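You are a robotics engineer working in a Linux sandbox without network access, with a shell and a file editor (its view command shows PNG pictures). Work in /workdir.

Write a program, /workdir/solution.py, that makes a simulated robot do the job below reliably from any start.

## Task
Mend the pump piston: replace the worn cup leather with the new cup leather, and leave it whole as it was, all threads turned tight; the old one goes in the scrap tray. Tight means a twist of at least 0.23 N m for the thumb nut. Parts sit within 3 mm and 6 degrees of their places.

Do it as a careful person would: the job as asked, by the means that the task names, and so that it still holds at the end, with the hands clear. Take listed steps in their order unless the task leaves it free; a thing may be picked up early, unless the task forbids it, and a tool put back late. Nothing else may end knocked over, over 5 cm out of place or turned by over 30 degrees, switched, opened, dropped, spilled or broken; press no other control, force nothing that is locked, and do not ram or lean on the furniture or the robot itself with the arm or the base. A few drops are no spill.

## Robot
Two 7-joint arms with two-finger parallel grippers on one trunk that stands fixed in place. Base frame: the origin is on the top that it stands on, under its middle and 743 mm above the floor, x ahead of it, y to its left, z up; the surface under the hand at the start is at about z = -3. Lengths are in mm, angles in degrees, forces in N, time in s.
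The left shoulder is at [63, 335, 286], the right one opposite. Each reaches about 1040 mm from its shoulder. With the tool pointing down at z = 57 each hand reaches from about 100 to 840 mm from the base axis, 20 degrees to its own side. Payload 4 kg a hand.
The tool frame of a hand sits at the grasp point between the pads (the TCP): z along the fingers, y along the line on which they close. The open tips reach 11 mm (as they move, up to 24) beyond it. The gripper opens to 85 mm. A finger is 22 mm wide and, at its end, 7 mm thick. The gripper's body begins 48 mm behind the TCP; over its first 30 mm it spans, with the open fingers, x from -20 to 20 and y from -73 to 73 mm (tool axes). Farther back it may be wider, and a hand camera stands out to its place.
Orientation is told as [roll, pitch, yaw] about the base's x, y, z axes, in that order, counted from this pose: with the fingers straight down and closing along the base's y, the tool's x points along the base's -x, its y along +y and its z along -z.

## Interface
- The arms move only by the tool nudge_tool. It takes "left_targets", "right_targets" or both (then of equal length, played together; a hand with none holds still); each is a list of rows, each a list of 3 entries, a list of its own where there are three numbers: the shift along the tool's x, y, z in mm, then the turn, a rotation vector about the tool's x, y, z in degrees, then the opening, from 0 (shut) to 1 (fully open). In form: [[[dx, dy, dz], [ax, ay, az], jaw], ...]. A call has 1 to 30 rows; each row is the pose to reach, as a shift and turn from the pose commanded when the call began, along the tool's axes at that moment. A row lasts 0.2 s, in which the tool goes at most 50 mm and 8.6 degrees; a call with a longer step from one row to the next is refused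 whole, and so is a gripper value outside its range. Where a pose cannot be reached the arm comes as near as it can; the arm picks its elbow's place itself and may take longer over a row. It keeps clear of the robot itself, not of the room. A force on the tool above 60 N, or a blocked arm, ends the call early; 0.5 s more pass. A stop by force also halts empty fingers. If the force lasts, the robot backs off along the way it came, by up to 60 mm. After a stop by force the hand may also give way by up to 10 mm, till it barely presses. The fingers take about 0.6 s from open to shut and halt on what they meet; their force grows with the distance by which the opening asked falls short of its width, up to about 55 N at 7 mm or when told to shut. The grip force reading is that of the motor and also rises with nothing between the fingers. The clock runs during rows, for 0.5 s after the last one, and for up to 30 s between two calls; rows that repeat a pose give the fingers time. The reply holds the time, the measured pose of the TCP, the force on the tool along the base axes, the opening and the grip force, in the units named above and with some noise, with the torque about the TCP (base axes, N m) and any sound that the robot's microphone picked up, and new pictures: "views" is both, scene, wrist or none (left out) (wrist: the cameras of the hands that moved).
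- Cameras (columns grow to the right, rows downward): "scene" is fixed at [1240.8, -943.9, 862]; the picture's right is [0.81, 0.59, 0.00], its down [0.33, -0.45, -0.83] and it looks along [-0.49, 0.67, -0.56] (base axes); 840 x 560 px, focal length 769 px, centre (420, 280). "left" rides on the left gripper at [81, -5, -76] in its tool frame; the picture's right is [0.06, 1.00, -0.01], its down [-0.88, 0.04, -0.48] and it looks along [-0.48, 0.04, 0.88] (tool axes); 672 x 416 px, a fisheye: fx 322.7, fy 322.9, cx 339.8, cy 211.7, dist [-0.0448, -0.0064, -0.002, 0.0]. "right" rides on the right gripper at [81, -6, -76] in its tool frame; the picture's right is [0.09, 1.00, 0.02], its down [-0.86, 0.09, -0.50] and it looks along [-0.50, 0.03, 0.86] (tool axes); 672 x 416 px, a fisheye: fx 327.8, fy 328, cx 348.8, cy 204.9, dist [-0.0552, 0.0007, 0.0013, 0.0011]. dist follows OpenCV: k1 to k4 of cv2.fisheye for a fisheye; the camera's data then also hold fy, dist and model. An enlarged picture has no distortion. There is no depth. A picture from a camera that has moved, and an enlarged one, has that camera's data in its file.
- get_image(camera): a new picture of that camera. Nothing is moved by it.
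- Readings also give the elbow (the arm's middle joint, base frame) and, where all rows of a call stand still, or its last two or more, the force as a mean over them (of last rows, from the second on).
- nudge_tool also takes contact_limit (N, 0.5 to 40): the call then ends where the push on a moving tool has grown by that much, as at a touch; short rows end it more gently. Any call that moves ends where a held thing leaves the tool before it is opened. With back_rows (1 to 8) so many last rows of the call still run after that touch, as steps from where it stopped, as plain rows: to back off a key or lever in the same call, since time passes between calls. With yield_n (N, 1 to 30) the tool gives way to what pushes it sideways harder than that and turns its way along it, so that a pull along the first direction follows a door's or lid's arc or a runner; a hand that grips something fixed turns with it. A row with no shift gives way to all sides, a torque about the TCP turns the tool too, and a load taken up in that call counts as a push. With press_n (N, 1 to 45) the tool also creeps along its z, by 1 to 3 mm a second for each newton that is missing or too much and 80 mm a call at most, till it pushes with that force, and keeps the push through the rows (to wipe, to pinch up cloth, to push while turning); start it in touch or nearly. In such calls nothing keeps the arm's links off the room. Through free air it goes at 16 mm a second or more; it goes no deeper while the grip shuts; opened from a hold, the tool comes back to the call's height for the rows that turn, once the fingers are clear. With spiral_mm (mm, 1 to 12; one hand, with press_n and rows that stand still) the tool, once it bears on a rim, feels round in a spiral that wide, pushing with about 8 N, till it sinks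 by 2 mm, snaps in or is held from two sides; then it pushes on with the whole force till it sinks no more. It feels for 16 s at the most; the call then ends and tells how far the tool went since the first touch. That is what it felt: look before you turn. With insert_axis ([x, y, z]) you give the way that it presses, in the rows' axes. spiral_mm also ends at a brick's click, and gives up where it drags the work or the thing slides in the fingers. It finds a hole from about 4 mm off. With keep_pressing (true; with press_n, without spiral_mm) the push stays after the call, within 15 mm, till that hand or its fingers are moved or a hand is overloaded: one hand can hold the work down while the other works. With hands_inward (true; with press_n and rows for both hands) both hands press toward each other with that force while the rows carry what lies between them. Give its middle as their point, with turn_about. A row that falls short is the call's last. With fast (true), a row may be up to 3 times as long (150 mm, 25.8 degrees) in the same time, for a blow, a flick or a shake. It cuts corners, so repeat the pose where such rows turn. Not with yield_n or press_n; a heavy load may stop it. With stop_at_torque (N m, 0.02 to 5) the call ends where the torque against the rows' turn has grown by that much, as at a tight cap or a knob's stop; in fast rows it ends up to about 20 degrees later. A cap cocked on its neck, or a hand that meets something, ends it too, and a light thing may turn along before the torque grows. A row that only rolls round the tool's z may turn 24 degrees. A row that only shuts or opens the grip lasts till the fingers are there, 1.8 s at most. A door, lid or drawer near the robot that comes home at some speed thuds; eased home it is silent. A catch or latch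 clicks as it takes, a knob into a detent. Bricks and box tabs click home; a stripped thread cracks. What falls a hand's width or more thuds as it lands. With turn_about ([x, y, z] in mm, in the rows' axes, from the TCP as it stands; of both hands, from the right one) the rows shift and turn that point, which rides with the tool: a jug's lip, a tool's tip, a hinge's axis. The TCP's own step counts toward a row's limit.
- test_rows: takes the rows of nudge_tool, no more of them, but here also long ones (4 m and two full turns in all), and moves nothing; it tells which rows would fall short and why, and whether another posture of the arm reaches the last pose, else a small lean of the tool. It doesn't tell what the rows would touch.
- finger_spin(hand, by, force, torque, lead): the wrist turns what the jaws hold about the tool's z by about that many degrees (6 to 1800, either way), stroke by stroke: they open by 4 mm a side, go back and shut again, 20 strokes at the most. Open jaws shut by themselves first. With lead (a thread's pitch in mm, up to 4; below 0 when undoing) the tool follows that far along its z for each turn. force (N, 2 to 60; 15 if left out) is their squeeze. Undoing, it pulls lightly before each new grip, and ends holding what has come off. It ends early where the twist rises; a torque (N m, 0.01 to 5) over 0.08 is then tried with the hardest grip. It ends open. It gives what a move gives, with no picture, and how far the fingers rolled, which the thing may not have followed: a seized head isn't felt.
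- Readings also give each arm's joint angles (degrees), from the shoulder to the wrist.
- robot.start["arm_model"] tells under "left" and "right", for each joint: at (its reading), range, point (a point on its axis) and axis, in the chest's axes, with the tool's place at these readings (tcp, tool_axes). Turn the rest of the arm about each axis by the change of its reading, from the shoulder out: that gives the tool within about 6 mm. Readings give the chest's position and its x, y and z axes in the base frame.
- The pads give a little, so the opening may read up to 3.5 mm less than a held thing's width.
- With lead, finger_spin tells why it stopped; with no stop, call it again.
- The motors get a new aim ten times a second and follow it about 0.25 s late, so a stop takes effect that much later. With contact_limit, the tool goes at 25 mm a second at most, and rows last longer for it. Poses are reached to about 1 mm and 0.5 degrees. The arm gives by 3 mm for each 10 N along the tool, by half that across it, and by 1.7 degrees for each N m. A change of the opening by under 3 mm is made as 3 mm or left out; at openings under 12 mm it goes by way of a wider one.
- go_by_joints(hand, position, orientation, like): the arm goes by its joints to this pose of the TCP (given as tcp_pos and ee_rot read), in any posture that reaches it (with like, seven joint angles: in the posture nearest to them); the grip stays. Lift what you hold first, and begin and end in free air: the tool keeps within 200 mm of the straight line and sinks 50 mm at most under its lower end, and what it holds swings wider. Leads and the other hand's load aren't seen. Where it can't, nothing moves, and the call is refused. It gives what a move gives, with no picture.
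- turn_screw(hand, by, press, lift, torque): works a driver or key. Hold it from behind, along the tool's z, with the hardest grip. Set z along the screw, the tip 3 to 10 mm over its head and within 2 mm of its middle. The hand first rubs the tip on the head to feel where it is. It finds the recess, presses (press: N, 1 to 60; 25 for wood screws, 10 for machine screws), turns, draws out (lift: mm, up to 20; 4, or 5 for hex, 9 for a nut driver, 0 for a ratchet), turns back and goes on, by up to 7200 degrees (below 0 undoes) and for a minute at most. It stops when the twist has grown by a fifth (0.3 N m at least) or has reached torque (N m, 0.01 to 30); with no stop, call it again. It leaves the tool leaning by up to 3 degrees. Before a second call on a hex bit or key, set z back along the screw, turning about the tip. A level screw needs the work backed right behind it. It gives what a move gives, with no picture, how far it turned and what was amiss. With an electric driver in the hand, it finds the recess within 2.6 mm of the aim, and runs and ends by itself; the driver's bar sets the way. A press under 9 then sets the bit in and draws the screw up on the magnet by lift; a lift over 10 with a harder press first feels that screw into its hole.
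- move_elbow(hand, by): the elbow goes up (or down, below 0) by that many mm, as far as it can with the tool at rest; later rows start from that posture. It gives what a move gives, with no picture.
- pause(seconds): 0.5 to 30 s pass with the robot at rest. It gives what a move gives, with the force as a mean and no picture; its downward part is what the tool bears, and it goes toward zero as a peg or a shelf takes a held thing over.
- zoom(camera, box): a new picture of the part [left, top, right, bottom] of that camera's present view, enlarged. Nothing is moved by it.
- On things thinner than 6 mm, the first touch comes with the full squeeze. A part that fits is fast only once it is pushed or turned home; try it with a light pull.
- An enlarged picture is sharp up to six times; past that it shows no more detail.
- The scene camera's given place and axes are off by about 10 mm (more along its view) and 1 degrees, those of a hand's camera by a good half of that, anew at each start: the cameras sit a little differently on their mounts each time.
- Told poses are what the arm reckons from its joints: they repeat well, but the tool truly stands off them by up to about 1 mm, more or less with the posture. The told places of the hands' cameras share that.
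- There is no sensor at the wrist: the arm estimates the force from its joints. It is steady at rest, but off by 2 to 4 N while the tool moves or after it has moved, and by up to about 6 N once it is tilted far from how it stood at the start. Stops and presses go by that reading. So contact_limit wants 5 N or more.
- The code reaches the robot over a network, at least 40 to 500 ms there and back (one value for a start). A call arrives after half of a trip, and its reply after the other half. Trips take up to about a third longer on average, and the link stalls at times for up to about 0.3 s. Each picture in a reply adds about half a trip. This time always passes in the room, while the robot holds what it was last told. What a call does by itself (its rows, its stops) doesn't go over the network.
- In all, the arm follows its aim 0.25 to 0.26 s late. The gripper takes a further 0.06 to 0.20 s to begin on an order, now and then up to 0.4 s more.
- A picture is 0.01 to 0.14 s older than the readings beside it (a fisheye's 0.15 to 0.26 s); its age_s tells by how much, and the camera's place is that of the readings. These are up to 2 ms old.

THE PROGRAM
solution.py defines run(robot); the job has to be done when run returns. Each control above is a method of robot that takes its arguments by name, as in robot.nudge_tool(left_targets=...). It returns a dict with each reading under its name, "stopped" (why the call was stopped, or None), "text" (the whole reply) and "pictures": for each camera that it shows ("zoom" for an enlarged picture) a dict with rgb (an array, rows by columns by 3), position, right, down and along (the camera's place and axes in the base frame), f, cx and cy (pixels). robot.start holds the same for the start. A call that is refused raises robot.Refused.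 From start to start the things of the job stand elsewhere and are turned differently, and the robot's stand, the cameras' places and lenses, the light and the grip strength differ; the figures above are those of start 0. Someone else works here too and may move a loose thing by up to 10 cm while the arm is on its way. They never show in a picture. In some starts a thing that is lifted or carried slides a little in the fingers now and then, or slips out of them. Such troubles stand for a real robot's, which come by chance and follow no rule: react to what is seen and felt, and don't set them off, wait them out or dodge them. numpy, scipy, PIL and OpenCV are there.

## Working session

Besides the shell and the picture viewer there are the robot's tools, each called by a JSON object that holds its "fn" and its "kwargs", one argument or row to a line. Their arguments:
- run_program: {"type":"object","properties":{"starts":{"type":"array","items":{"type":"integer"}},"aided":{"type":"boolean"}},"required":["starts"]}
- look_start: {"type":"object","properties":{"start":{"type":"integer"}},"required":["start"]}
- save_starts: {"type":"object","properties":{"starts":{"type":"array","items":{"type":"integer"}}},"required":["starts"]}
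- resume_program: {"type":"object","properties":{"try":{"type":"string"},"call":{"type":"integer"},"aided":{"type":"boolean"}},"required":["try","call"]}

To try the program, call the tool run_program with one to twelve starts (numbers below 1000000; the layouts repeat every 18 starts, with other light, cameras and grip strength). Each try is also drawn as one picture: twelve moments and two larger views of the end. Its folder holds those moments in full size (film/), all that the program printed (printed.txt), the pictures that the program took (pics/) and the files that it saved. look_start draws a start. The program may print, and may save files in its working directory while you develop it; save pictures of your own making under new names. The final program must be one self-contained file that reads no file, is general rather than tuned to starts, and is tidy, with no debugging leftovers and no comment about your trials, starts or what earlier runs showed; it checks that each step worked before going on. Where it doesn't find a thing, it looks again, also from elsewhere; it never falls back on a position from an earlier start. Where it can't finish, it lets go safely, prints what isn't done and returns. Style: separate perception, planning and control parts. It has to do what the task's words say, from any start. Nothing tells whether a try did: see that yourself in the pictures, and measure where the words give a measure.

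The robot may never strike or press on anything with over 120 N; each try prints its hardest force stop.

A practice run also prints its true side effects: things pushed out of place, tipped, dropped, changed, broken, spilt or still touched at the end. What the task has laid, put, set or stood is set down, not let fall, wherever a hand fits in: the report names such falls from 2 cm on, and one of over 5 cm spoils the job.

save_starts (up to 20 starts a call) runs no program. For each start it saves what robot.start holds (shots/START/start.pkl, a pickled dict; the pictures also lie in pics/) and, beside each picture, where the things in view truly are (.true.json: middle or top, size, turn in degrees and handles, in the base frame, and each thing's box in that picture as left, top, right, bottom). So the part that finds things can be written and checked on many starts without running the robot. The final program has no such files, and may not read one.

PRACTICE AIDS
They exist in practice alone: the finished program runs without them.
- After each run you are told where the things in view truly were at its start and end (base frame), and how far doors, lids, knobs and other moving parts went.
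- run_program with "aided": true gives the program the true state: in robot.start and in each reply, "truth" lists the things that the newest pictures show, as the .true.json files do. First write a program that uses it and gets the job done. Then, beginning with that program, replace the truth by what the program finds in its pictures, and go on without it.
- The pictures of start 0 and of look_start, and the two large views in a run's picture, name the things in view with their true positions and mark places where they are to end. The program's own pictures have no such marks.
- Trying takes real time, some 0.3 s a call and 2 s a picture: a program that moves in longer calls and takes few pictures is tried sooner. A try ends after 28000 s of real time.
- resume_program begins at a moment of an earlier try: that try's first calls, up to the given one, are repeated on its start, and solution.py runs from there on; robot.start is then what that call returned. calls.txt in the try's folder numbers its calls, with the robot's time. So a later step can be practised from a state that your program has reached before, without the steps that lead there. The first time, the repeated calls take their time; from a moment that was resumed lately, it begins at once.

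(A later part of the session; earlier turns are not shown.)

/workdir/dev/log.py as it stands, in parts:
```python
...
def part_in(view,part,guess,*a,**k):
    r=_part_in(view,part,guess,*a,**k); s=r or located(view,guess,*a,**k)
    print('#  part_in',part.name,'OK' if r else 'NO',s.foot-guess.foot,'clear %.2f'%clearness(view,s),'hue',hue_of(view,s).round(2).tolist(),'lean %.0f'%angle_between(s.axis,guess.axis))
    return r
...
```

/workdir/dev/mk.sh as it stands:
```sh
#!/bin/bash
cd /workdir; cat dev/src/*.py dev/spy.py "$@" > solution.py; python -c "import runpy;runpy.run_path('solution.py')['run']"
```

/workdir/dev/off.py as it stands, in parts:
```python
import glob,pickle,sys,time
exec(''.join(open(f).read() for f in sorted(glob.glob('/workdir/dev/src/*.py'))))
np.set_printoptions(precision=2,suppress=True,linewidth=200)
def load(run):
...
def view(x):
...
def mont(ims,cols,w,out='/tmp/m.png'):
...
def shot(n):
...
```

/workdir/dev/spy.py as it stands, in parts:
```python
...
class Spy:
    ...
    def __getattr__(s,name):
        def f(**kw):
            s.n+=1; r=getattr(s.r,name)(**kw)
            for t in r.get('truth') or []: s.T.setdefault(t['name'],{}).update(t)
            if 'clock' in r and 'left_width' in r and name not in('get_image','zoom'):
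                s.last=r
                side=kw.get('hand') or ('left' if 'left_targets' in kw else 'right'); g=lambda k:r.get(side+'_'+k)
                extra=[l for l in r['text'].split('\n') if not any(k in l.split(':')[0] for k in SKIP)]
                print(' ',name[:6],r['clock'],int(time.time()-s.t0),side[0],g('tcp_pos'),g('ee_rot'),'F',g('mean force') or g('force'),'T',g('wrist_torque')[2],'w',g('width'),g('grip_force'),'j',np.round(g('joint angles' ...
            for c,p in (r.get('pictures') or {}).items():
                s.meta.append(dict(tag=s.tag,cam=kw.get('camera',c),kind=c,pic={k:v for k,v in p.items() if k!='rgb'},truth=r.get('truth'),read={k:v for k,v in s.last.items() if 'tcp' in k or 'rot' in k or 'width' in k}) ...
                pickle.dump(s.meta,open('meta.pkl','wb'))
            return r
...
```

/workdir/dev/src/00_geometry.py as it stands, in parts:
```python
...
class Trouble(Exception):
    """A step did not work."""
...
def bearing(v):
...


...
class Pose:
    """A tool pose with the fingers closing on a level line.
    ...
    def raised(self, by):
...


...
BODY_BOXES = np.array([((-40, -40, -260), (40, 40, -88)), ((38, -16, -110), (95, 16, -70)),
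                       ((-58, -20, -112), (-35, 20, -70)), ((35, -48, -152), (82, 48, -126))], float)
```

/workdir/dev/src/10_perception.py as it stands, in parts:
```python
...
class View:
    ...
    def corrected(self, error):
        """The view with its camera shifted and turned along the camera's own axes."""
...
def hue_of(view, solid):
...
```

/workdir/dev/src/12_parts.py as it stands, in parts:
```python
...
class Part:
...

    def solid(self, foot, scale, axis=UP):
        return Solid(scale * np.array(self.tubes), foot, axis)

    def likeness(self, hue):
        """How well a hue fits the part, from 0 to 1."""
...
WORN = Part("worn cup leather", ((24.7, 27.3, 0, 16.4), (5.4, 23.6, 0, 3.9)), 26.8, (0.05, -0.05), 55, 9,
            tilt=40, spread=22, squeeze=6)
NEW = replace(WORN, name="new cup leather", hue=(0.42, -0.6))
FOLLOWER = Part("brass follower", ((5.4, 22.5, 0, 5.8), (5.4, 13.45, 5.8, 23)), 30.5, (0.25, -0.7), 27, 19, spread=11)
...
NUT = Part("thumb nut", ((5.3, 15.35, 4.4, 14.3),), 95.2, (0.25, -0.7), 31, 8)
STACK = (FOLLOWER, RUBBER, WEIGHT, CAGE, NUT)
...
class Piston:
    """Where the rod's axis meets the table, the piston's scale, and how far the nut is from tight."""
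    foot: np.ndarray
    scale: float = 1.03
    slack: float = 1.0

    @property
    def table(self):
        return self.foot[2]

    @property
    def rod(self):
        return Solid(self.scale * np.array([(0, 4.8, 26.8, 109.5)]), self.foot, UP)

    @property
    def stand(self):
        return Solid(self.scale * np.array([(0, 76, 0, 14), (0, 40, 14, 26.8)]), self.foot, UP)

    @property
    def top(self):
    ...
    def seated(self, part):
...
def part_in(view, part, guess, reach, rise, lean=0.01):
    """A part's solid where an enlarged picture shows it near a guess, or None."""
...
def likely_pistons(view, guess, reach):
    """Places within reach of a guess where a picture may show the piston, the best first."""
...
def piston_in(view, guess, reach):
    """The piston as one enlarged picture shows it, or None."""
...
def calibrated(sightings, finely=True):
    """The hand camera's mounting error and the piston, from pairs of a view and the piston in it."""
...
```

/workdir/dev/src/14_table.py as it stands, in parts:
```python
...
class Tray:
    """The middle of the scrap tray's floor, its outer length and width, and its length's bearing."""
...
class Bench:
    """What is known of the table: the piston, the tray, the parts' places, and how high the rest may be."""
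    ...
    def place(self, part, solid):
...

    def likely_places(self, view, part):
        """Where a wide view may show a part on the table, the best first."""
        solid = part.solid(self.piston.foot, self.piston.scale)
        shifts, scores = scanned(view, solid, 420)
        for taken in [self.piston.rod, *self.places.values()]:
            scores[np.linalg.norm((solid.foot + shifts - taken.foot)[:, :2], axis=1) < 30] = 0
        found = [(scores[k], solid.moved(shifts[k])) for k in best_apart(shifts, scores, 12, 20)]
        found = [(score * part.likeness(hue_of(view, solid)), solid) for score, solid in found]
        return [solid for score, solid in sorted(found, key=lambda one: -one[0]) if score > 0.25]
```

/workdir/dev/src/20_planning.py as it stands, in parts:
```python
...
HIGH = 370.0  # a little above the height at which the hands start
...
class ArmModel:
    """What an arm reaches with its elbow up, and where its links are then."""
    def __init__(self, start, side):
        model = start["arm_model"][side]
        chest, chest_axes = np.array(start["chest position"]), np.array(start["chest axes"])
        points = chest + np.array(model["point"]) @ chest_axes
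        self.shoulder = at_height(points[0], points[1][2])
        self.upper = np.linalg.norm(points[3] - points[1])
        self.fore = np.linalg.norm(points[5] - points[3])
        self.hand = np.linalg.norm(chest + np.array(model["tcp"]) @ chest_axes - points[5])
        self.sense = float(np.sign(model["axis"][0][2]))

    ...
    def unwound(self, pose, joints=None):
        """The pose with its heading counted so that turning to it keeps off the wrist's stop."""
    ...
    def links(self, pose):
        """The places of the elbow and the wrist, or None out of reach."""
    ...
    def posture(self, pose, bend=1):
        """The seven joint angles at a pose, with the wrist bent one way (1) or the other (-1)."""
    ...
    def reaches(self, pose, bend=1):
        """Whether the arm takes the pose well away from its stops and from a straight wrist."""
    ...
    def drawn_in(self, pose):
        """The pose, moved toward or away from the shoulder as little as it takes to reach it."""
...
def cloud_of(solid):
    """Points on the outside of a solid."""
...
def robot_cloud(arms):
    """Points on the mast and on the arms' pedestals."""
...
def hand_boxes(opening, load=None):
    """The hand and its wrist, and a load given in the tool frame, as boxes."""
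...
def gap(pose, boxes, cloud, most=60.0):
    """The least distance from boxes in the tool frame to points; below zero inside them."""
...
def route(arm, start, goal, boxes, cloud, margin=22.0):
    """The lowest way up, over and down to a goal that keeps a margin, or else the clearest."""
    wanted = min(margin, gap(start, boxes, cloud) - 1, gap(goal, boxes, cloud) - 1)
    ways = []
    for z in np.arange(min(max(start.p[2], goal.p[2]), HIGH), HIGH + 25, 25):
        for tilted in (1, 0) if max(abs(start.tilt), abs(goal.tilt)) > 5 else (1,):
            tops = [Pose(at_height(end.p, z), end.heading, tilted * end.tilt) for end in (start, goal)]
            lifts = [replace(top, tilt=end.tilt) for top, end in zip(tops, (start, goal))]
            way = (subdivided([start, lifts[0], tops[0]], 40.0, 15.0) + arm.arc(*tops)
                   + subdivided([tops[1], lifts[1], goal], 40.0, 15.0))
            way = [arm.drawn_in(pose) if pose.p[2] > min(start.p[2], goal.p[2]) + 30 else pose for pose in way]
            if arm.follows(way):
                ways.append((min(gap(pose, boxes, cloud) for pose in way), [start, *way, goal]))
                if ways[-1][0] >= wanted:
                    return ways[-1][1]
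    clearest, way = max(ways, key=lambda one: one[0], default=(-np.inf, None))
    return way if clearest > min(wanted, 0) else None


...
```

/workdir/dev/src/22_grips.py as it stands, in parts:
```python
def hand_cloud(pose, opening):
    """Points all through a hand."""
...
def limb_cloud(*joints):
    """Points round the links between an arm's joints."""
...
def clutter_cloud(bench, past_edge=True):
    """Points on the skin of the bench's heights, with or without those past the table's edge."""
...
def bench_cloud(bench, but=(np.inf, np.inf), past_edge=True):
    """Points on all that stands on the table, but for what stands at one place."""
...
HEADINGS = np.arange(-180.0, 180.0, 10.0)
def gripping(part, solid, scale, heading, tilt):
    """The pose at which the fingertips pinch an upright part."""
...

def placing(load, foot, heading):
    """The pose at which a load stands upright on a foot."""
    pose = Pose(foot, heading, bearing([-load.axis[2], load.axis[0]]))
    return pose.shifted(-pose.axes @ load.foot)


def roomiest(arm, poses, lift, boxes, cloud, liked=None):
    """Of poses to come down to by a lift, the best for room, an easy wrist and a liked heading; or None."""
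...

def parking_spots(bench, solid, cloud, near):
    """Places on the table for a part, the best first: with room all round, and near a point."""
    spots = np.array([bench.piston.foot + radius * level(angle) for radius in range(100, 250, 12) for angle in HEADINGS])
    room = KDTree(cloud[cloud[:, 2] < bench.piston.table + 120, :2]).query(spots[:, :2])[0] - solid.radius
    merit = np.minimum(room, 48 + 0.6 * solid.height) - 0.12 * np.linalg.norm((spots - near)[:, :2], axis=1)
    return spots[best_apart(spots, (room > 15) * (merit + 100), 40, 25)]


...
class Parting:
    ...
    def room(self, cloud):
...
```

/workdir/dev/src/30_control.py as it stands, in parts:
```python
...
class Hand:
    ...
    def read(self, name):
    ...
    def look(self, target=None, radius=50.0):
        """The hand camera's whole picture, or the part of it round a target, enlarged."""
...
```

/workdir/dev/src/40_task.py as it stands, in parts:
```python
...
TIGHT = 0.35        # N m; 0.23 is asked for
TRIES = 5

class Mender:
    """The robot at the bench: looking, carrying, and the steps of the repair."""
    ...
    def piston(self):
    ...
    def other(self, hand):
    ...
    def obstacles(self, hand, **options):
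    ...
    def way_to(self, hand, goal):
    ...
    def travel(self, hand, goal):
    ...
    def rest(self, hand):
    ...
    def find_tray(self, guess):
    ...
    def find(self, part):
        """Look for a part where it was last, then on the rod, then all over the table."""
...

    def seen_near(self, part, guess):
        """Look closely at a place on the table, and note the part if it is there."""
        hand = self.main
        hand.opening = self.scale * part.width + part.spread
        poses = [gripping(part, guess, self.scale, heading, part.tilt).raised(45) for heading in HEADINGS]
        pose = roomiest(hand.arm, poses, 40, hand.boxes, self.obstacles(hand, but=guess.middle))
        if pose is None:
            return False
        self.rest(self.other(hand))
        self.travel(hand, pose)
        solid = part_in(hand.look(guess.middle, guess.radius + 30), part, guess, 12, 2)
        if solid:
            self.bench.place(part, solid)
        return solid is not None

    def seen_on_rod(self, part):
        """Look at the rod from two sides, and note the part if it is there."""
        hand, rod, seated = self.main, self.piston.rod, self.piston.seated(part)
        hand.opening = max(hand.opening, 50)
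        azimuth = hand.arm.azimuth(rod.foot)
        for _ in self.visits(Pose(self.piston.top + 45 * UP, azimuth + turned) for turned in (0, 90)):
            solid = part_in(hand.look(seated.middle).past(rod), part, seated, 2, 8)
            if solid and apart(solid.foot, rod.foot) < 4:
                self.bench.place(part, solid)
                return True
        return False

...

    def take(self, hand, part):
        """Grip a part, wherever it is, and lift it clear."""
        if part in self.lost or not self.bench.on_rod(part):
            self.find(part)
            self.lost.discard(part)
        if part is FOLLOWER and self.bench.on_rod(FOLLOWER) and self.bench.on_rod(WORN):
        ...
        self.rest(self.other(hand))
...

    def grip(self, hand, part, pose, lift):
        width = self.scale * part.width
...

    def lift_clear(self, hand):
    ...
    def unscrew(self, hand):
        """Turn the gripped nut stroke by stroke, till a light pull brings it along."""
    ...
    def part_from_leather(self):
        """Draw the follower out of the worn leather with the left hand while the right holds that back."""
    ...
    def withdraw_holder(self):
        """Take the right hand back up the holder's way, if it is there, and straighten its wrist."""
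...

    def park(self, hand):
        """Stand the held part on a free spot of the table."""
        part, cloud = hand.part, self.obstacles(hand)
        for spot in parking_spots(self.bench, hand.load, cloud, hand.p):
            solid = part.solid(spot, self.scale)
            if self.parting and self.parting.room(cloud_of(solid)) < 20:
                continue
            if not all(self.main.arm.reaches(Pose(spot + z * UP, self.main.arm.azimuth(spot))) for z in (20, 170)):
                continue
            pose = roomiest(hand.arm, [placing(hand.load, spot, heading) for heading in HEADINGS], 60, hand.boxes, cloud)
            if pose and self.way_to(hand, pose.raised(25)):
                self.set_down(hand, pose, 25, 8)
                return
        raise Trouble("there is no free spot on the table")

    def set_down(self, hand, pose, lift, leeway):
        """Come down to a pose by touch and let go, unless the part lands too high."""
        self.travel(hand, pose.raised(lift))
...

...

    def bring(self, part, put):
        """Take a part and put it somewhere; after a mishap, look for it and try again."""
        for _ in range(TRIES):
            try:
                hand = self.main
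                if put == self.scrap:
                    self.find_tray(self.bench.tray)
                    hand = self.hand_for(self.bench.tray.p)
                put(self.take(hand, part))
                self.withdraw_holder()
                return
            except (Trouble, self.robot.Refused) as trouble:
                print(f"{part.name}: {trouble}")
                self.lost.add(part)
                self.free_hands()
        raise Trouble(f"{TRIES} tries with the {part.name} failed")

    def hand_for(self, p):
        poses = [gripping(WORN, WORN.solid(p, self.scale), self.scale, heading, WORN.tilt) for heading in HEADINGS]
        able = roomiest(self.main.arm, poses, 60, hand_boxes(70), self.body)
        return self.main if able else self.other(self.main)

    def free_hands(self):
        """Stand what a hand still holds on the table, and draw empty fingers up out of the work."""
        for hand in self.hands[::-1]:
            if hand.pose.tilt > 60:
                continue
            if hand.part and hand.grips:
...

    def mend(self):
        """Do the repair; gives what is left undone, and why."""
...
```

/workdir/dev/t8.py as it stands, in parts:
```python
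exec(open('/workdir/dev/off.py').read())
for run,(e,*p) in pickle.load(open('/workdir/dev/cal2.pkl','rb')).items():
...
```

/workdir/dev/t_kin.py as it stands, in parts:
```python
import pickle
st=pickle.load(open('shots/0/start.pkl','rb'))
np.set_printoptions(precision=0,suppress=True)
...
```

```bash
cd /workdir && python - <<'E'
p='dev/spy.py'; s=open(p).read()
s=s.replace("s.n=0","s.n=0; s.keep('start',robot.start)\n    def keep(s,name,r):\n        with open('replies.pkl','ab') as f: pickle.dump((name,dict(r,pictures={c:{k:v for k,v in p.items() if k!='rgb'} for c,p in (r.get('pictures') or {}).items()})),f)")
s=s.replace("s.n+=1; r=getattr(s.r,name)(**kw)","""s.n+=1
            try: r=getattr(s.r,name)(**kw)
            except s.Refused as e: s.keep(name,dict(refused=str(e))); raise
            s.keep(name,r)""")
open(p,'w').write(s)
p='dev/log.py'; s=open(p).read()
s=s.replace("hue_of(view,s).round(2).tolist()","'%.2f %.2f'%tuple(hue_of(view,s))")
open(p,'w').write(s)
open('dev/off.py','a').write('''
class End(BaseException): pass
class Replay:
    class Refused(Exception): pass
    def __init__(s,run,upto=10**9):
        s.R=[]; s.n=0; s.upto=upto; f=open(f'/workdir/runs/{run}/replies.pkl','rb'); s.T={}
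        while True:
            try: s.R.append(pickle.load(f))
            except EOFError: break
        files=sorted(glob.glob(f'/workdir/runs/{run}/pics/*.png'),key=lambda x:int(x.split('/')[-1].split('_')[0]))
        for _,r in s.R:
            for c,p in r['pictures'].items():
                p['file']=next(x for x in files if c in x.split('/')[-1] or c=='zoom'); files.remove(p['file'])
        s.start=s.get(0)
    def get(s,k):
        r=s.R[k][1]
        for t in r.get('truth') or []: s.T.setdefault(t['name'],{}).update(t)
        if 'refused' in r: raise s.Refused(r['refused'])
        return dict(r,pictures={c:dict(p,rgb=cv2.imread(p['file'])[...,::-1].copy()) for c,p in r['pictures'].items()})
    def __getattr__(s,name):
        def f(**kw):
            s.n+=1
            if s.n>s.upto or s.n>=len(s.R): raise End()
            if s.R[s.n][0]!=name: print('diverged at',s.n,name,s.R[s.n][0]); raise End()
            return s.get(s.n)
        return f
def replay(run,upto=10**9):
    M=Mender(Replay(run,upto))
    try: M.mend()
    except End: pass
    return M
def hmap(h,foot,marks=()):
    im=cv2.applyColorMap(np.uint8(np.sqrt(h/300)*255),cv2.COLORMAP_JET); im=cv2.resize(im,None,fx=6,fy=6,interpolation=cv2.INTER_NEAREST)
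    for p,r in marks: cv2.circle(im,tuple(np.int32((np.array(p[:2])-foot[:2]+525)*.6)),int(r*.6),(255,255,255),1)
    return im[::-1].copy()
''')
E
cat > /tmp/a.py <<'E'
exec(open('/workdir/dev/off.py').read())
s=pickle.load(open('/workdir/runs/020_start13/state167.pkl','rb')); a=hmap(s[5],s[2],[(p,20) for p,_ in s[7].values()]+[(s[6]['p'],55)])
m=load('020_start2'); g=likely_pistons(view(m[0]),Piston(np.array([400,0,-3.])),550)[0]
S=[(v,piston_in(v,g,60)) for x in m if x['tag'].startswith('look_from_afar') and x['kind']=='zoom' for v in [view(x)]]
e,p=calibrated(S,False); S+=[(v,piston_in(v,p,20)) for x in m if x['tag'].startswith('look_from_near') for v in [view(x)]]; e,p=calibrated(S)
V=[view(x).corrected(e) for x in m[1:] if x['kind']!='zoom']; B=Bench(p,V[:6]); print(p,[s.foot for s in B.likely_places(V[5],NEW)])
mont([a,hmap(B.heights,p.foot,[((596,9),28),(p.foot,28)])],2,630)
E
python /tmp/a.py; grep -n -B3 -A8 'no free way' runs/020_start13/printed.txt | head -24 | cut -c1-170
```

```text
Piston(foot=array([556.73, -72.38,  -4.6 ]), scale=np.float64(1.0543445305282162), slack=np.float64(2.8582490118031423)) [array([598.38,   7.8 ,  -4.6 ]), array([604.58, 208.18,  -4.6 ]), array([713.29, 279.8 ,  -4.6 ]), array([713.29, 313.66,  -4.6 ]), array([714.38, 361.58,  -4.6 ])]
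137-  nudge_ 292.3 302 l [224.5, -309.9, 59.2] [-0.1, 0.2, 99.9] F [-1.1, 1.4, -0.7] T -0.5 w 49.9 0.1 j [77, 61, 5, 51, -4, 68, 7]  
138-#> bring brass follower call 131 cpu 19
139-#> part_from_leather  call 131 cpu 19
140:#! brass follower: the left hand has no free way
141-#> free_hands  call 131 cpu 19
142-  nudge_ 293.7 303 l [224.6, -309.9, 58.8] [0.4, 0.0, 99.9] F [-0.5, 1.45, -1.08] T -0.45 w 60.0 0.2 j [77, 61, 4, 51, -5, 68, 7]  
143-  nudge_ 295.6 305 l [225.3, -309.6, 152.3] [0.4, 0.1, 99.9] F [-1.1, 1.2, 0.0] T -0.37 w 60.0 0.2 j [77, 56, 4, 44, -4, 80, 6]  
144-  nudge_ 296.6 305 r [494.7, -447.0, 369.8] [0.0, 0.0, 165.0] F [-0.25, 1.73, -0.76] T 0.04 w 85.2 0.0 j [-15, 19, 0, 72, 0, 89, 0]  
145-  nudge_ 297.4 306 r [494.7, -447.0, 369.8] [0.0, 0.0, 165.0] F [-0.24, 1.74, -0.76] T 0.04 w 85.2 0.2 j [-15, 19, 0, 72, 0, 89, 0]  
146-#> find brass follower call 135 cpu 19
147-#> seen_on_rod brass follower call 135 cpu 19
148-  nudge_ 301.5 309 l [144.8, -170.8, 152.1] [0.0, 0.1, 100.0] F [-0.64, 0.67, 0.27] T -0.08 w 60.0 0.0 j [83, 35, 4, 87, -3, 58, 2]  
--
259-  nudge_ 519.5 477 r [494.6, -446.7, 370.1] [-0.4, 0.1, 165.0] F [1.2, -0.4, -1.2] T -0.08 w 85.2 0.1 j [-15, 19, 0, 72, 0, 89, 0]  
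260-#! Stopped: 5 tries with the worn cup leather failed. Not done: lay the worn cup leather in the scrap tray; fit the new cup leather; fit the brass follower; fit the v
261-......................................................................................................................................................................
262:brass follower: the left hand has no free way | worn cup leather: the right hand has no room or reach there | worn cup leather: the right hand has no room or reach th
```

View /tmp/m.png

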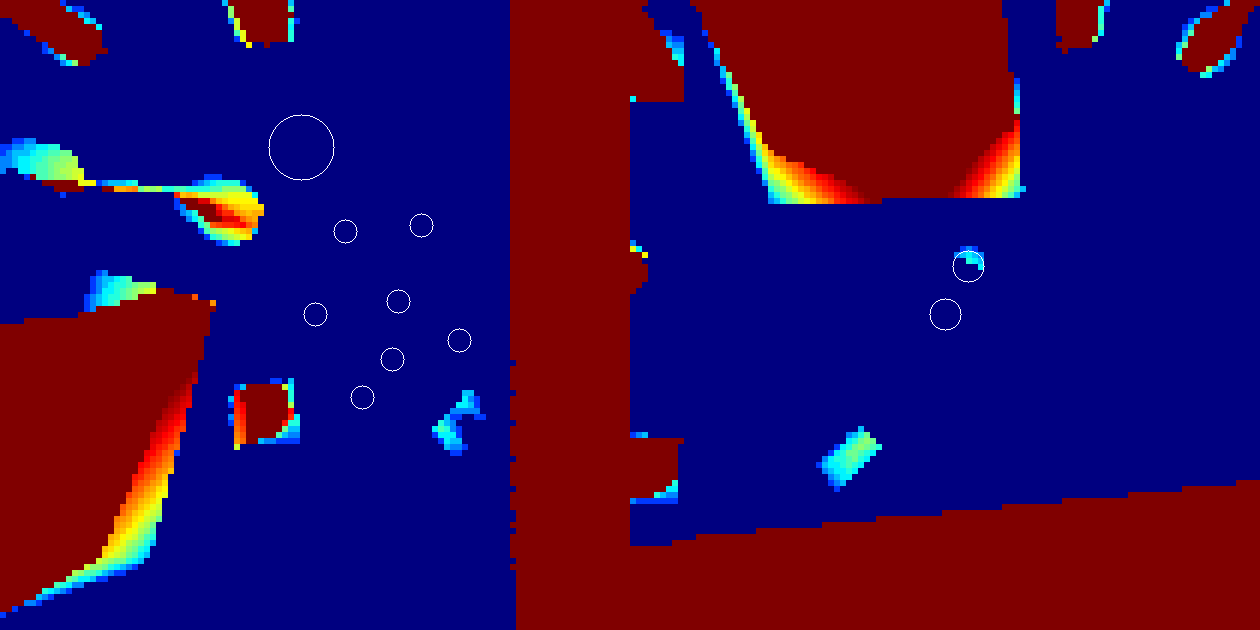

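```bash
cd /workdir && cat > /tmp/a.py <<'E'
exec(open('/workdir/dev/off.py').read())
s=pickle.load(open('/workdir/runs/020_start13/state131.pkl','rb')); st,_,T=shot(13); R,L=ArmModel(st,'right'),ArmModel(st,'left')
P=Piston(*s[2:5]); B=Bench(P,[]); B.heights=s[5]; B.tray=Tray(**s[6]); B.places={p:p.solid(s[7][p.name][0],P.scale) for p in (WORN,NEW,*STACK)}
cloud=np.vstack([robot_cloud([R,L]),bench_cloud(B,but=P.foot)])
for h in range(100,250,10):
    g=gripping(WORN,P.seated(WORN),P.scale,h,40); print(h,[R.reaches(g.raised(z)) for z in (0,50,100)],R.posture(g),R.posture(g.raised(100)),round(gap(g,hand_boxes(77),cloud)))
e,w=R.links(R.rest); cloud=np.vstack([robot_cloud([R,L]),bench_cloud(B),hand_cloud(R.rest,85),limb_cloud(R.shoulder,e,w)])
a=L.unwound(Pose(np.array([224.5,-309.9,59.2]),-80)); b=L.unwound(L.rest); print(gap(a,hand_boxes(50),cloud),gap(b,hand_boxes(50),cloud))
print([(z,round(gap(L.drawn_in(a.raised(z)),hand_boxes(50),cloud))) for z in range(0,320,30)])
m=load('020_start2'); g=likely_pistons(view(m[0]),Piston(np.array([400,0,-3.])),550)[0]
S=[(v,piston_in(v,g,60)) for x in m if x['tag'].startswith('look_from_afar') and x['kind']=='zoom' for v in [view(x)]]
e,p=calibrated(S,False); V=[view(x).corrected(e) for x in m[1:] if x['kind']!='zoom']; B=Bench(p,V[:6]); n=B.likely_places(V[5],NEW)[0]
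print([(h,round(gap(gripping(NEW,n,p.scale,h,40).raised(45),hand_boxes(80),clutter_cloud(B))),round(gap(gripping(NEW,n,p.scale,h,40),hand_boxes(80),np.vstack([cloud_of(s) for s in B.places.values()])))) for h in range(-180,180,30)])
E
python /tmp/a.py
```

```text
100 [False, False, False] None None 6
110 [False, False, False] None None 15
120 [False, False, False] None None 20
130 [False, False, False] None None 31
140 [False, False, False] None None 40
150 [False, np.False_, np.False_] None [ 12.27  21.18   0.   137.18 -30.82  57.55 162.91] 45
160 [np.False_, np.False_, np.False_] [ 17.87  41.67   0.   136.29 -36.44  41.63 178.11] [ 17.87  22.9    0.   133.23 -27.01  60.32 163.39] 49
170 [np.False_, np.False_, np.False_] [ 23.38  41.93   0.   132.48 -30.16  44.75 175.64] [ 23.38  24.49   0.   129.61 -23.4   62.96 164.34] 55
180 [np.False_, np.False_, np.False_] [ 28.84  42.34   0.   129.1  -24.8   47.65 174.42] [ 28.84  25.93   0.   126.35 -19.94  65.41 165.71] 54
190 [np.False_, np.False_, np.False_] [ 34.25  42.81   0.   126.14 -20.08  50.24 174.12] [ 34.25  27.19   0.   123.5  -16.59  67.6  167.44] 55
200 [np.False_, np.False_, np.False_] [ 39.62  43.27   0.   123.66 -15.8   52.47 174.5 ] [ 39.62  28.27   0.   121.09 -13.33  69.49 169.47] 54
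210 [np.False_, np.False_, np.False_] [ 44.97  43.68   0.   121.66 -11.81  54.27 175.38] [ 44.97  29.13   0.   119.15 -10.12  71.03 171.74] 55
220 [np.False_, np.False_, np.False_] [ 50.31  44.01   0.   120.19  -8.01  55.61 176.61] [ 50.31  29.78   0.   117.71  -6.94  72.18 174.2 ] 60
230 [np.False_, np.False_, np.False_] [ 55.63  44.22   0.   119.25  -4.34  56.47 178.08] [ 55.63  30.19   0.   116.79  -3.78  72.92 176.79] 60
240 [np.False_, np.False_, np.False_] [ 60.95  44.32   0.   118.86  -0.73  56.83 179.67] [ 60.95  30.36   0.   116.41  -0.64  73.23 179.46] 60
32.18563430304381 50.45274980034139
[(0, 32), (30, 32), (60, 32), (90, 29), (120, 21), (150, 13), (180, 4), (210, -4), (240, -10), (270, -6), (300, -8)]
[(-180, 28, 15), (-150, 26, 34), (-120, 3, 53), (-90, -40, 38), (-60, -36, 18), (-30, -12, 0), (0, 28, -11), (30, 28, -13), (60, 36, -34), (90, 31, -16), (120, 28, -12), (150, 26, -4)]
```

```bash
cd /workdir && python - <<'E'
import pickle; print(pickle.load(open('shots/0/start.pkl','rb'))['arm_model']['right']['range'])
def sub(p,*pairs):
    p='/workdir/dev/src/'+p; s=open(p).read()
    for a,b in pairs:
        assert s.count(a)==1,(p,a,s.count(a)); s=s.replace(a,b)
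    open(p,'w').write(s)
def cut(p,a,b,new):
    p='/workdir/dev/src/'+p; s=open(p).read(); i=s.index(a); j=s.index(b,i+1) if b else len(s); open(p,'w').write(s[:i]+new+s[j:])
import inspect
open('dev/ed.py','w').write('''def sub(p,*pairs):
    p='/workdir/dev/src/'+p; s=open(p).read()
    for a,b in pairs:
        assert s.count(a)==1,(p,a,s.count(a)); s=s.replace(a,b)
    open(p,'w').write(s)
def cut(p,a,b,new):
    p='/workdir/dev/src/'+p; s=open(p).read(); i=s.index(a); j=s.index(b,i+1) if b else len(s); open(p,'w').write(s[:i]+new+s[j:])
''')
sub('00_geometry.py',("((35, -48, -152), (82, 48, -126))], float)","((35, -48, -152), (82, 48, -126)),\n                       ((-48, -48, -355), (48, 48, -260))], float)"))
sub('20_planning.py',("    for z in np.arange(min(max(start.p[2], goal.p[2]), HIGH), HIGH + 25, 25):\n","    low, high = sorted(min(end.p[2], HIGH) for end in (start, goal))\n    for z in [*np.arange(high, HIGH + 25, 25), *np.arange(high - 40, low, -40)]:\n"),
 ("pose.p[2] > min(start.p[2], goal.p[2]) + 30","pose.p[2] > low + 30"),
 ('"""The lowest way up, over and down to a goal that keeps a margin, or else the clearest."""','"""A way up, over and down to a goal that keeps a margin, or else the clearest; None if all are blocked."""'))
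sub('14_table.py',("""        found = [(score * part.likeness(hue_of(view, solid)), solid) for score, solid in found]
""","""        found = [(score * part.likeness(hue_of(view, solid)), solid) for score, solid in found if self.in_the_open(solid)]
"""),("""    def likely_places""",'''    def in_the_open(self, solid):
        """Whether there is mostly bare table round a solid, unlike round a picture on the leaflet."""
        away = np.linalg.norm((self.grid - solid.middle)[..., :2], axis=2)
        return np.mean(self.heights[np.abs(away - solid.radius - 25) < 10] < 45) > 0.6

    def likely_places'''))
cut('40_task.py','    def seen_near(','    def seen_on_rod','''    def seen_near(self, part, guess):
        """Look closely at a place on the table, and note the part if it is there."""
        hand = self.main
        self.bench.place(part, guess)
        self.rest(self.other(hand))
        hand.opening = self.scale * part.width + part.spread
        cloud = self.obstacles(hand, but=guess.middle)
        for height, tilt in itertools.product((45, 110), part.tilts):
            poses = [gripping(part, guess, self.scale, heading, tilt).raised(height) for heading in HEADINGS]
            pose = roomiest(hand.arm, poses, 40, hand.boxes, cloud)
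            if pose:
                self.travel(hand, pose)
                solid = part_in(hand.look(guess.middle, guess.radius + 30), part, guess, 12, 2)
                if solid:
                    self.bench.place(part, solid)
                    return True
                break
        del self.bench.places[part]
        return False

''')
cut('40_task.py','    def take(','    def grip(','''    def take(self, part, wanted):
        """Grip a part, with the wanted hand if that can, and lift it clear; gives the hand."""
        if part in self.lost or not self.bench.on_rod(part):
            self.find(part)
            self.lost.discard(part)
        solid, on_rod = self.bench.places[part], self.bench.on_rod(part)
        if part is FOLLOWER and on_rod and self.bench.on_rod(WORN):
            return self.part_from_leather()
        lift = self.piston.top[2] - solid.foot[2] + 15 if on_rod else 35
        crosswise = None if on_rod or part.tilt else self.main.pose.heading + 90
        cloud = np.vstack([self.body, bench_cloud(self.bench, but=solid.middle)])
        for hand, tilt in itertools.product((wanted, self.other(wanted)), part.tilts[:1 if on_rod else None]):
            pose = best_grip(hand.arm, part, solid, self.scale, tilt, lift, cloud, crosswise)
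            if pose:
                self.rest(self.other(hand))
                self.grip(hand, part, pose, lift)
                if part is NUT and on_rod:
                    self.unscrew(hand)
                self.lift_clear(hand)
                return hand
        raise Trouble("no hand has room to grip it")

''')
cut('40_task.py','    def park(','    def set_down','''    def park(self, hand):
        """Stand the held part on a free spot of the table, where the hand that needs it next can take it."""
        part, cloud = hand.part, self.obstacles(hand)
        lasting = np.vstack([self.body, bench_cloud(self.bench)])
        for spot in parking_spots(self.bench, hand.load, cloud, hand.p):
            solid = part.solid(spot, self.scale)
            if self.parting and self.parting.room(cloud_of(solid)) < 20:
                continue
            if not best_grip(self.hand_for(part).arm, part, solid, self.scale, part.tilt, 130, lasting):
                continue
            pose = roomiest(hand.arm, [placing(hand.load, spot, heading) for heading in HEADINGS], 130, hand.boxes, cloud)
            if pose and self.way_to(hand, pose.raised(25)):
                self.set_down(hand, pose, 25, 8)
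                return
        raise Trouble("there is no free spot on the table")

''')
cut('40_task.py','    def bring(','    def free_hands','''    def bring(self, part, put):
        """Take a part and put it somewhere; after a mishap, look for it and try again."""
        for _ in range(TRIES):
            try:
                if part is WORN:
                    self.find_tray(self.bench.tray)
                wanted = self.hand_for(part)
                hand = self.take(part, wanted)
                if put == self.park or (hand is wanted and abs(upright_tilt(hand.load) - part.tilt) < 5):
                    put(hand)
                    self.withdraw_holder()
                    return
                self.park(hand)
            except (Trouble, self.robot.Refused) as trouble:
                print(f"{part.name}: {trouble}")
                self.lost.add(part)
                self.free_hands()
        raise Trouble(f"{TRIES} tries with the {part.name} failed")

    def hand_for(self, part):
        """The hand that is to take a part to its final place."""
        in_tray = WORN.solid(self.bench.tray.p, self.scale)
        if part is WORN and not best_grip(self.main.arm, WORN, in_tray, self.scale, WORN.tilt, 55, self.body):
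            return self.other(self.main)
        return self.main

''')
sub('40_task.py',("TRIES = 5","TRIES = 7"))
sub('22_grips.py',('''def placing(load, foot, heading):
    """The pose at which a load stands upright on a foot."""
    pose = Pose(foot, heading, bearing([-load.axis[2], load.axis[0]]))''','''def upright_tilt(load):
    return bearing([-load.axis[2], load.axis[0]])


def placing(load, foot, heading):
    """The pose at which a load stands upright on a foot."""
    pose = Pose(foot, heading, upright_tilt(load))'''),
('def parking_spots','''def best_grip(arm, part, solid, scale, tilt, lift, cloud, liked=None):
    poses = [gripping(part, solid, scale, heading, tilt) for heading in HEADINGS]
    return roomiest(arm, poses, lift, hand_boxes(scale * part.width + part.spread), cloud, liked)


def parking_spots'''))
sub('12_parts.py',('''    def solid(self, foot''','''    @property
    def tilts(self):
        """The tool's tilt, and another for getting the part out of a tight corner."""
        return self.tilt, 40 - self.tilt

    def solid(self, foot'''))
E
dev/mk.sh dev/log.py
```

```text
[[-175.0, 175.0], [-126.0, 126.0], [-175.0, 175.0], [2.0, 145.0], [-175.0, 175.0], [-117.0, 117.0], [-175.0, 175.0]]
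```

{"fn": "run_program", "kwargs": {
  "starts": [2,13,7],
  "aided": true
}}

```text
start 2: the program ran to its end; ended at 2955 s after 1032 calls; force stops 0; side effects: none; picture: runs/021_start2/film.png
truly, at the start (base frame, mm): new cup leather middle [596.0, 9.0, 3.0], turned 48.0 degrees; brass follower middle [557.0, -72.0, 40.0], turned 6.0 degrees; valve rubber middle [557.0, -72.0, 56.0], turned 6.0 degrees; valve cage middle [557.0, -72.0, 64.0], turned 6.0 degrees; thumb nut middle [557.0, -72.0, 106.0], turned 31.0 degrees; worn cup leather middle [557.0, -72.0, 32.0], turned 6.0 degrees; scrap tray top [842.0, -25.0, -1.0], turned -3.0 degrees; firebrick middle [406.0, -310.0, 6.0], turned 43.0 degrees; pump piston leaflet middle [473.0, 214.0, 125.0], turned 2.0 degrees
truly, at the end (base frame, mm): new cup leather middle [557.0, -72.0, 32.0], turned -29.0 degrees; brass follower middle [557.0, -72.0, 40.0], turned -117.0 degrees; valve rubber middle [557.0, -72.0, 56.0], turned -86.0 degrees; valve weight middle [557.0, -72.0, 67.0], turned -108.0 degrees; valve cage middle [558.0, -72.0, 64.0], turned -84.0 degrees; thumb nut middle [550.0, -237.0, 11.0], turned 67.0 degrees; worn cup leather middle [844.0, -26.0, 7.0], turned -44.0 degrees; scrap tray top [842.0, -25.0, -1.0], turned -3.0 degrees; pump piston leaflet middle [473.0, 214.0, 125.0], turned 2.0 degrees; firebrick middle [406.0, -310.0, 6.0], turned 43.0 degrees; tallow crock middle [774.0, 399.0, 26.0], turned -2.0 degrees
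............................................................................................................................................................................................................................................................................................................................................................................................................................................................................................................................................................................................................................................................................................................................................................................................................................................................................................................................................................................................................................................................................................................................................................................................................................................................................................................................................................................................................................................................................................................................................................................................................................................................................................................................................................................................................................................................................................................................................................................................................................................................
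thumb nut: the thumb nut slipped out of the fingers | valve weight: the valve weight slipped out of the fingers | thumb nut: the thumb nut slipped out of the fingers | thumb nut: the thumb nut is not to be seen | thumb nut: the thumb nut is not to be seen | thumb nut: the thumb nut is not to be seen | thumb nut: the thumb nut is not to be seen | thumb nut: the thumb nut is not to be seen | thumb nut: the thumb nut is not to be seen | Stopped: 7 tries with the thumb nut failed. Not done: screw the thumb nut tight.

start 13: the program ran to its end; ended at 626 s after 263 calls; force stops 0; side effects: none; picture: runs/021_start13/film.png
truly, at the start (base frame, mm): new cup leather middle [284.0, -148.0, 8.0], turned 159.0 degrees; brass follower middle [144.0, -171.0, 42.0], turned 90.0 degrees; valve rubber middle [144.0, -171.0, 57.0], turned 90.0 degrees; valve weight middle [144.0, -171.0, 67.0], turned 90.0 degrees; valve cage middle [144.0, -171.0, 65.0], turned 90.0 degrees; thumb nut middle [144.0, -171.0, 103.0], turned -104.0 degrees; worn cup leather middle [144.0, -171.0, 35.0], turned 90.0 degrees; scrap tray top [122.0, 109.0, 4.0], turned 88.0 degrees; firebrick middle [389.0, -345.0, 11.0], turned 43.0 degrees
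truly, at the end (base frame, mm): new cup leather middle [284.0, -148.0, 8.0], turned 159.0 degrees; brass follower middle [384.0, -129.0, 11.0], turned -166.0 degrees; valve rubber middle [340.0, -242.0, 4.0], turned 101.0 degrees; valve weight middle [257.0, -267.0, 6.0], turned 91.0 degrees; valve cage middle [321.0, -22.0, 29.0], turned 113.0 degrees; thumb nut middle [194.0, -32.0, 7.0], turned 153.0 degrees; worn cup leather middle [266.0, 39.0, 8.0], turned -60.0 degrees; scrap tray top [122.0, 109.0, 4.0], turned 88.0 degrees; firebrick middle [389.0, -345.0, 11.0], turned 43.0 degrees
.....................................................................................................................................................................................................................................................................................................................................................................................................................................................................................................................................................................................................................................................................................................................................................................................................................................................................................................................................................................................................................................................................................................................................................................................................................................................................................................................................................................................................................................................................................................................................................................................................................................................................................................................................................................................................................................................................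.........................................................................................................................................................................................................................................................................
worn cup leather: the right hand has no free way | worn cup leather: the right hand has no free way | worn cup leather: the right hand has no free way | worn cup leather: the right hand has no free way | worn cup leather: the right hand has no free way | worn cup leather: the right hand has no free way | Stopped: 7 tries with the worn cup leather failed. Not done: lay the worn cup leather in the scrap tray; fit the new cup leather;

start 7: the program ran to its end; ended at 788 s after 318 calls; force stops 0; side effects: none; picture: runs/021_start7/film.png
truly, at the start (base frame, mm): new cup leather middle [687.0, -202.0, 6.0], turned 24.0 degrees; brass follower middle [594.0, -41.0, 44.0], turned 6.0 degrees; valve rubber middle [594.0, -41.0, 61.0], turned 6.0 degrees; valve weight middle [594.0, -41.0, 72.0], turned 6.0 degrees; valve cage middle [594.0, -41.0, 70.0], turned 6.0 degrees; thumb nut middle [594.0, -41.0, 113.0], turned 157.0 degrees; worn cup leather middle [594.0, -41.0, 36.0], turned 6.0 degrees; scrap tray top [879.0, 28.0, 1.0], turned 20.0 degrees; pump piston leaflet middle [572.0, 191.0, 121.0], turned 1.0 degrees; firebrick middle [432.0, -188.0, 8.0], turned 18.0 degrees
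truly, at the end (base frame, mm): new cup leather middle [595.0, -41.0, 36.0], turned -148.0 degrees; brass follower middle [595.0, -41.0, 44.0], turned -164.0 degrees; valve rubber middle [595.0, -41.0, 61.0], turned 96.0 degrees; valve weight middle [595.0, -40.0, 72.0], turned 7.0 degrees; valve cage middle [595.0, -41.0, 70.0], turned 96.0 degrees; thumb nut middle [594.0, -41.0, 111.0], turned 160.0 degrees; worn cup leather middle [882.0, 30.0, 10.0], turned -54.0 degrees; scrap tray top [879.0, 28.0, 1.0], turned 20.0 degrees; pump piston leaflet middle [572.0, 191.0, 121.0], turned 1.0 degrees; firebrick middle [432.0, -188.0, 8.0], turned 18.0 degrees
6] F [-1.6, 1.2, 0.2] T -0.07 w 48.8 0.0 j [23, 48, -13, 61, 10, 72, -6]  ['right hand out of reach, approached as far as the arm can: row 1']
  nudge_ 788.4 795 r [495.9, -446.5, 369.7] [0.0, 0.0, 165.2] F [-1.08, 0.9, -0.06] T 0.04 w 48.8 0.0 j [-16, 19, -1, 72, 0, 89, 0]  
............................................................................................................................................................................................................................................................................................................................................................................................................................................................................................................................................................................................................................................................................................................................................................................................................................................................................................................................................................................................................................................................................................................................................................................................................................................................................................................................................................................................................................................................................................................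............................................................................................................................................................................................................................................................................................................................................................................................................................................................................................................................................................................................................................................................................................................................................................................
The piston is mended.
```

```bash
cd /workdir; cat > dev/ctx.sh <<'E'
#!/bin/bash
# ctx.sh run pattern before after max
grep -n -m${5:-3} -B${3:-5} -A${4:-2} -- "$2" /workdir/runs/$1/printed.txt | sed -E 's/ +nudge_//; s/ T -?[0-9.]+//; s/, /,/g' | cut -c1-${W:-250}
E
chmod +x dev/ctx.sh; dev/ctx.sh 021_start2 '^#!.*slipped' 6 1; grep -E '^#(<|  part|!)' runs/021_start2/printed.txt | cut -c1-150 | sed 's/array//g' | head -64
```

```text
83- 210.3 187 r [556.7,-72.5,132.1] [-0.1,-0.1,-32.3] F [0.6,-1.1,-1.7] w 32.5 75.0 j [-2,62,-71,75,58,81,83]  
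84- 211.5 188 r [556.3,-72.1,135.3] [-0.1,-0.1,-32.4] F [0.0,-0.6,-2.4] w 32.5 75.4 j [-2,62,-71,75,58,81,83]  
85- 213.1 190 r [556.4,-72.6,153.1] [-0.1,-0.1,-32.4] F [-0.7,-0.6,-1.4] w 32.5 74.7 j [-2,61,-72,74,57,83,83]  
86-#> park thumb nut call 89 cpu 18
87- 220.2 197 r [528.8,-229.6,95.6] [-0.1,-0.2,-169.5] F [-0.7,-0.9,-1.3] w 32.5 74.9 j [-15,46,-44,96,38,55,-33]  
88- 221.6 198 r [528.9,-230.0,46.9] [-0.1,-0.2,-170.0] F [0.25,-1.05,0.21] w 0.0 59.8 j [-13,50,-40,98,41,49,-36] stopped in row 5 (right hand): the held thing left the tool; the commanded pose is now the measured one 
89:#! thumb nut: the thumb nut slipped out of the fingers
90-#> free_hands  call 91 cpu 18
--
137- 310.5 281 r [556.5,-72.3,111.4] [-0.1,-0.1,-150.2] F [-2.4,-0.9,0.4] w 42.4 0.0 j [34,44,12,78,-10,59,10]  
138- 312.4 282 r [556.7,-72.4,87.1] [0.0,-0.1,-150.2] F [-0.9,-2.8,0.4] w 42.4 0.1 j [34,46,11,79,-10,55,10]  
139- 314.0 285 r [556.8,-72.3,87.4] [-0.1,-0.1,-150.2] F [-0.91,-2.76,0.48] w 26.4 75.1 j [33,46,11,79,-10,55,10]  
140- 316.8 289 r [556.7,-71.6,152.9] [0.0,-0.1,-150.2] F [-0.4,0.2,-2.3] w 26.4 74.2 j [34,42,12,75,-8,64,9]  
141-#> park valve weight call 130 cpu 22
142- 320.7 293 r [491.0,11.1,177.8] [-0.1,0.0,138.9] F [0.8,-2.9,-0.3] w 0.0 43.8 j [54,40,30,76,-20,68,-64] stopped in row 15 (right hand): the held thing left the tool; the commanded pose is now the measured one ['heard: thud']
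143:#! valve weight: the valve weight slipped out of the fingers
144-#> free_hands  call 131 cpu 22
--
406- 800.0 703 r [529.6,-229.2,47.2] [0.2,-0.1,-80.2] F [-0.8,-0.6,0.1] w 50.4 0.1 j [-2,44,-22,98,23,42,68]  
407- 802.3 705 r [528.9,-229.3,21.7] [0.2,-0.1,-80.2] F [-1.4,-2.9,1.6] w 50.4 0.1 j [-1,47,-20,99,24,38,67]  
408- 804.4 707 r [528.9,-229.3,21.8] [0.2,-0.1,-80.2] F [-1.51,-2.69,1.95] w 32.5 74.9 j [-1,47,-20,99,24,38,67]  
409- 806.2 709 r [529.5,-229.3,47.2] [0.2,-0.1,-80.2] F [-1.4,-2.2,-2.5] w 32.5 75.0 j [-2,44,-22,98,23,42,68]  
410-#> screw_on thumb nut call 321 cpu 37
411- 809.0 714 r [529.9,-228.8,177.5] [-0.3,-0.1,-80.1] F [0.6,-1.9,-0.5] w 0.0 59.5 j [-5,33,-27,90,17,61,74] stopped in row 10 (right hand): the held thing left the tool; the commanded pose is now the measured one ['heard: thud']
412:#! thumb nut: the thumb nut slipped out of the fingers
413-#> free_hands  call 322 cpu 37
#  part_in new cup leather OK [-0.3 -0.3 -0.5] clear 0.90 hue 0.40 -0.55 lean 0
#< seen_near new cup leather True [596.2   8.8  -5.1] (([ 0.2, -0.2, -0.1]), 48.0, 0) False
#< survey right Piston(foot=([556.6, -72.3,  -4.6]), scale=np.float64(1.0543228511601093), slack=np.float64(2.7899040220003632)) [ 0.9  2.2 -0.5 
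#! thumb nut: the thumb nut slipped out of the fingers
#  part_in thumb nut NO [ 0.6  0.6 -4.8] clear 0.21 hue -0.08 -0.16 lean 0
#  part_in thumb nut NO [ 1.2  1.2 -1.2] clear 0.10 hue -0.03 -0.11 lean 0
#< seen_on_rod thumb nut False False False False
#  part_in thumb nut OK [ 0.2 -1.8 -0.8] clear 0.77 hue 0.23 -0.71 lean 0
#< seen_near thumb nut True [ 529.6 -230.1   -5.4] (([-0.4, -0.1, -0.4]), 157.0, 0) False
#! valve weight: the valve weight slipped out of the fingers
#  part_in valve weight NO [-1.9 -1.9 -4.1] clear 0.16 hue 0.71 -0.06 lean 0
#  part_in valve weight NO [ 1.7 -3.2 -3.8] clear 0.11 hue 0.64 -0.04 lean 0
#< seen_on_rod valve weight False False False False
#  part_in valve weight OK [-2.3 -1.8 -0.3] clear 0.94 hue 0.12 -0.13 lean 0
#< seen_near valve weight True [454.7  45.9  -4.9] (([-102.3,  117.9,  -64.9]), 6.0, 0) False
#  part_in worn cup leather OK [-1.8 -1.9  0.5] clear 0.90 hue 0.07 -0.04 lean 0
#  part_in new cup leather OK [-0.2 -0.2  0.5] clear 0.84 hue 0.37 -0.45 lean 0
#< seen_near new cup leather True [596.    8.6  -4.7] (([-0. , -0.4,  0.3]), 48.0, 0) False
#  part_in new cup leather OK [-0.6  0.5 -0.7] clear 0.83 hue 0.37 -0.45 lean 0
#< seen_near new cup leather True [630.   56.4  -5.4] (([-1. ,  0.4, -0.4]), -62.0, 0) False
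#  part_in new cup leather OK [-0.4  0.2 -3.1] clear 0.74 hue 0.36 -0.44 lean 0
#< load new cup leather seen-exp [-0.4  0.2 -3.1] exp-true (([-0.2, -0.2, -0.3]), -31.0, 0)
#  part_in new cup leather OK [0.5 0.3 0.2] clear 0.89 hue 0.39 -0.52 lean 0
#< seen_on_rod new cup leather True [557.1 -72.   23.9] (([0.1, 0. , 0.9]), -31.0, 0) [0.5 0.3 0.2]
#  part_in brass follower OK [ 0.6 -1.3  0.2] clear 0.84 hue 0.26 -0.61 lean 0
#< seen_near brass follower True [387.7 -44.2  -5. ] (([-0.3, -0.2, -0. ]), -16.0, 0) False
#  part_in brass follower OK [-0.3 -0.  -0.5] clear 0.71 hue 0.29 -0.63 lean 0
#< load brass follower seen-exp [-0.3 -0.  -0.5] exp-true (([-0.3, -0.6,  0.5]), -117.0, 0)
#  part_in brass follower OK [ 0.3  0.3 -0.4] clear 0.84 hue 0.25 -0.61 lean 0
#< seen_on_rod brass follower True [556.9 -72.   27.1] (([-0.1, -0. ,  0.1]), -117.0, 0) [ 0.3  0.3 -0.4]
#  part_in valve rubber OK [0.2 0.  0.1] clear 0.94 hue 0.76 -0.07 lean 0
#< seen_near valve rubber True [ 433.7 -175.5   -5.1] (([-0.3, -0.5, -0.1]), -4.0, 0) False
#  part_in valve rubber OK [-1.  -0.8 -1.9] clear 0.78 hue 0.73 -0.06 lean 0
#< load valve rubber seen-exp [-1.  -0.8 -1.9] exp-true (([0.2, 0.3, 0.4]), -83.0, 0)
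#  part_in valve rubber OK [ 0.4  0.2 -0.1] clear 0.84 hue 0.73 -0.06 lean 0
#< seen_on_rod valve rubber True [557.  -72.1  51.7] (([-0. , -0.1, -0.3]), -83.0, 0) [ 0.4  0.2 -0.1]
#  part_in valve weight OK [ 0.2 -0.   0.4] clear 0.91 hue 0.15 -0.15 lean 0
#< seen_near valve weight True [454.4  50.7  -4.5] (([-0.6, -0.3,  0.5]), 137.0, 180) False
#  part_in valve weight OK [-0.1 -0.  -0.4] clear 0.64 hue 0.07 -0.04 lean 0
#< load valve weight seen-exp [-0.1 -0.  -0.4] exp-true (([ 0.2, -0.3,  0.8]), -103.0, 180)
#  part_in valve weight OK [-0.5  0.2  0. ] clear 0.88 hue 0.32 -0.05 lean 0
#< seen_on_rod valve weight True [556.1 -72.1  60. ] (([-0.9, -0.1,  0. ]), -104.0, 180) [-0.5  0.2  0. ]
#  part_in valve cage OK [-0.1 -0.1 -0.6] clear 0.76 hue -0.08 -0.17 lean 0
#< seen_near valve cage True [ 707.4 -198.3   -5.9] (([-0.6, -0.3, -0.9]), -14.0, 0) False
#  part_in valve cage OK [0.1 0.3 0.2] clear 0.70 hue -0.06 -0.16 lean 0
#< load valve cage seen-exp [0.1 0.3 0.2] exp-true (([-0.8,  0.1, -1. ]), -84.0, 0)
#  part_in valve cage OK [ 0.9  0.1 -0.4] clear 0.79 hue -0.07 -0.16 lean 0
#< seen_on_rod valve cage True [557.5 -72.2  33.3] (([-0.5, -0.2,  0.3]), -84.0, 0) [ 0.9  0.1 -0.4]
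#  part_in thumb nut OK [0.2 0.1 0.3] clear 0.75 hue 0.23 -0.71 lean 0
#< seen_near thumb nut True [ 529.2 -229.    -5. ] (([ 0.2,  0. , -0. ]), 67.0, 0) False
#! thumb nut: the thumb nut slipped out of the fingers
#  part_in thumb nut NO [5.8 3.8 6.9] clear 0.17 hue -0.07 -0.17 lean 0
#  part_in thumb nut NO [0.4 4.1 2.5] clear 0.12 hue -0.03 -0.10 lean 0
#< seen_on_rod thumb nut False False False False
#  part_in thumb nut NO [ -6.9 -11.3  -1.1] clear 0.31 hue 0.28 -0.71 lean 0
#< seen_near thumb nut False False False False
#  part_in thumb nut NO [ 2.8 -0.7 -1.4] clear 0.33 hue 0.34 -0.32 lean 0
#< seen_near thumb nut False False False False
#< seen_near thumb nut False False False False
#  part_in thumb nut NO [ 1.9 -8.5  0.2] clear 0.27 hue 0.26 -0.66 lean 0
#< seen_near thumb nut False False False False
#  part_in thumb nut NO [-7.6  9.  -0.4] clear 0.35 hue 0.30 -0.77 lean 0
#< seen_near thumb nut False False False False
#  part_in thumb nut NO [ 1.2 -6.6 -1.6] clear 0.28 hue 0.23 -0.61 lean 0
```

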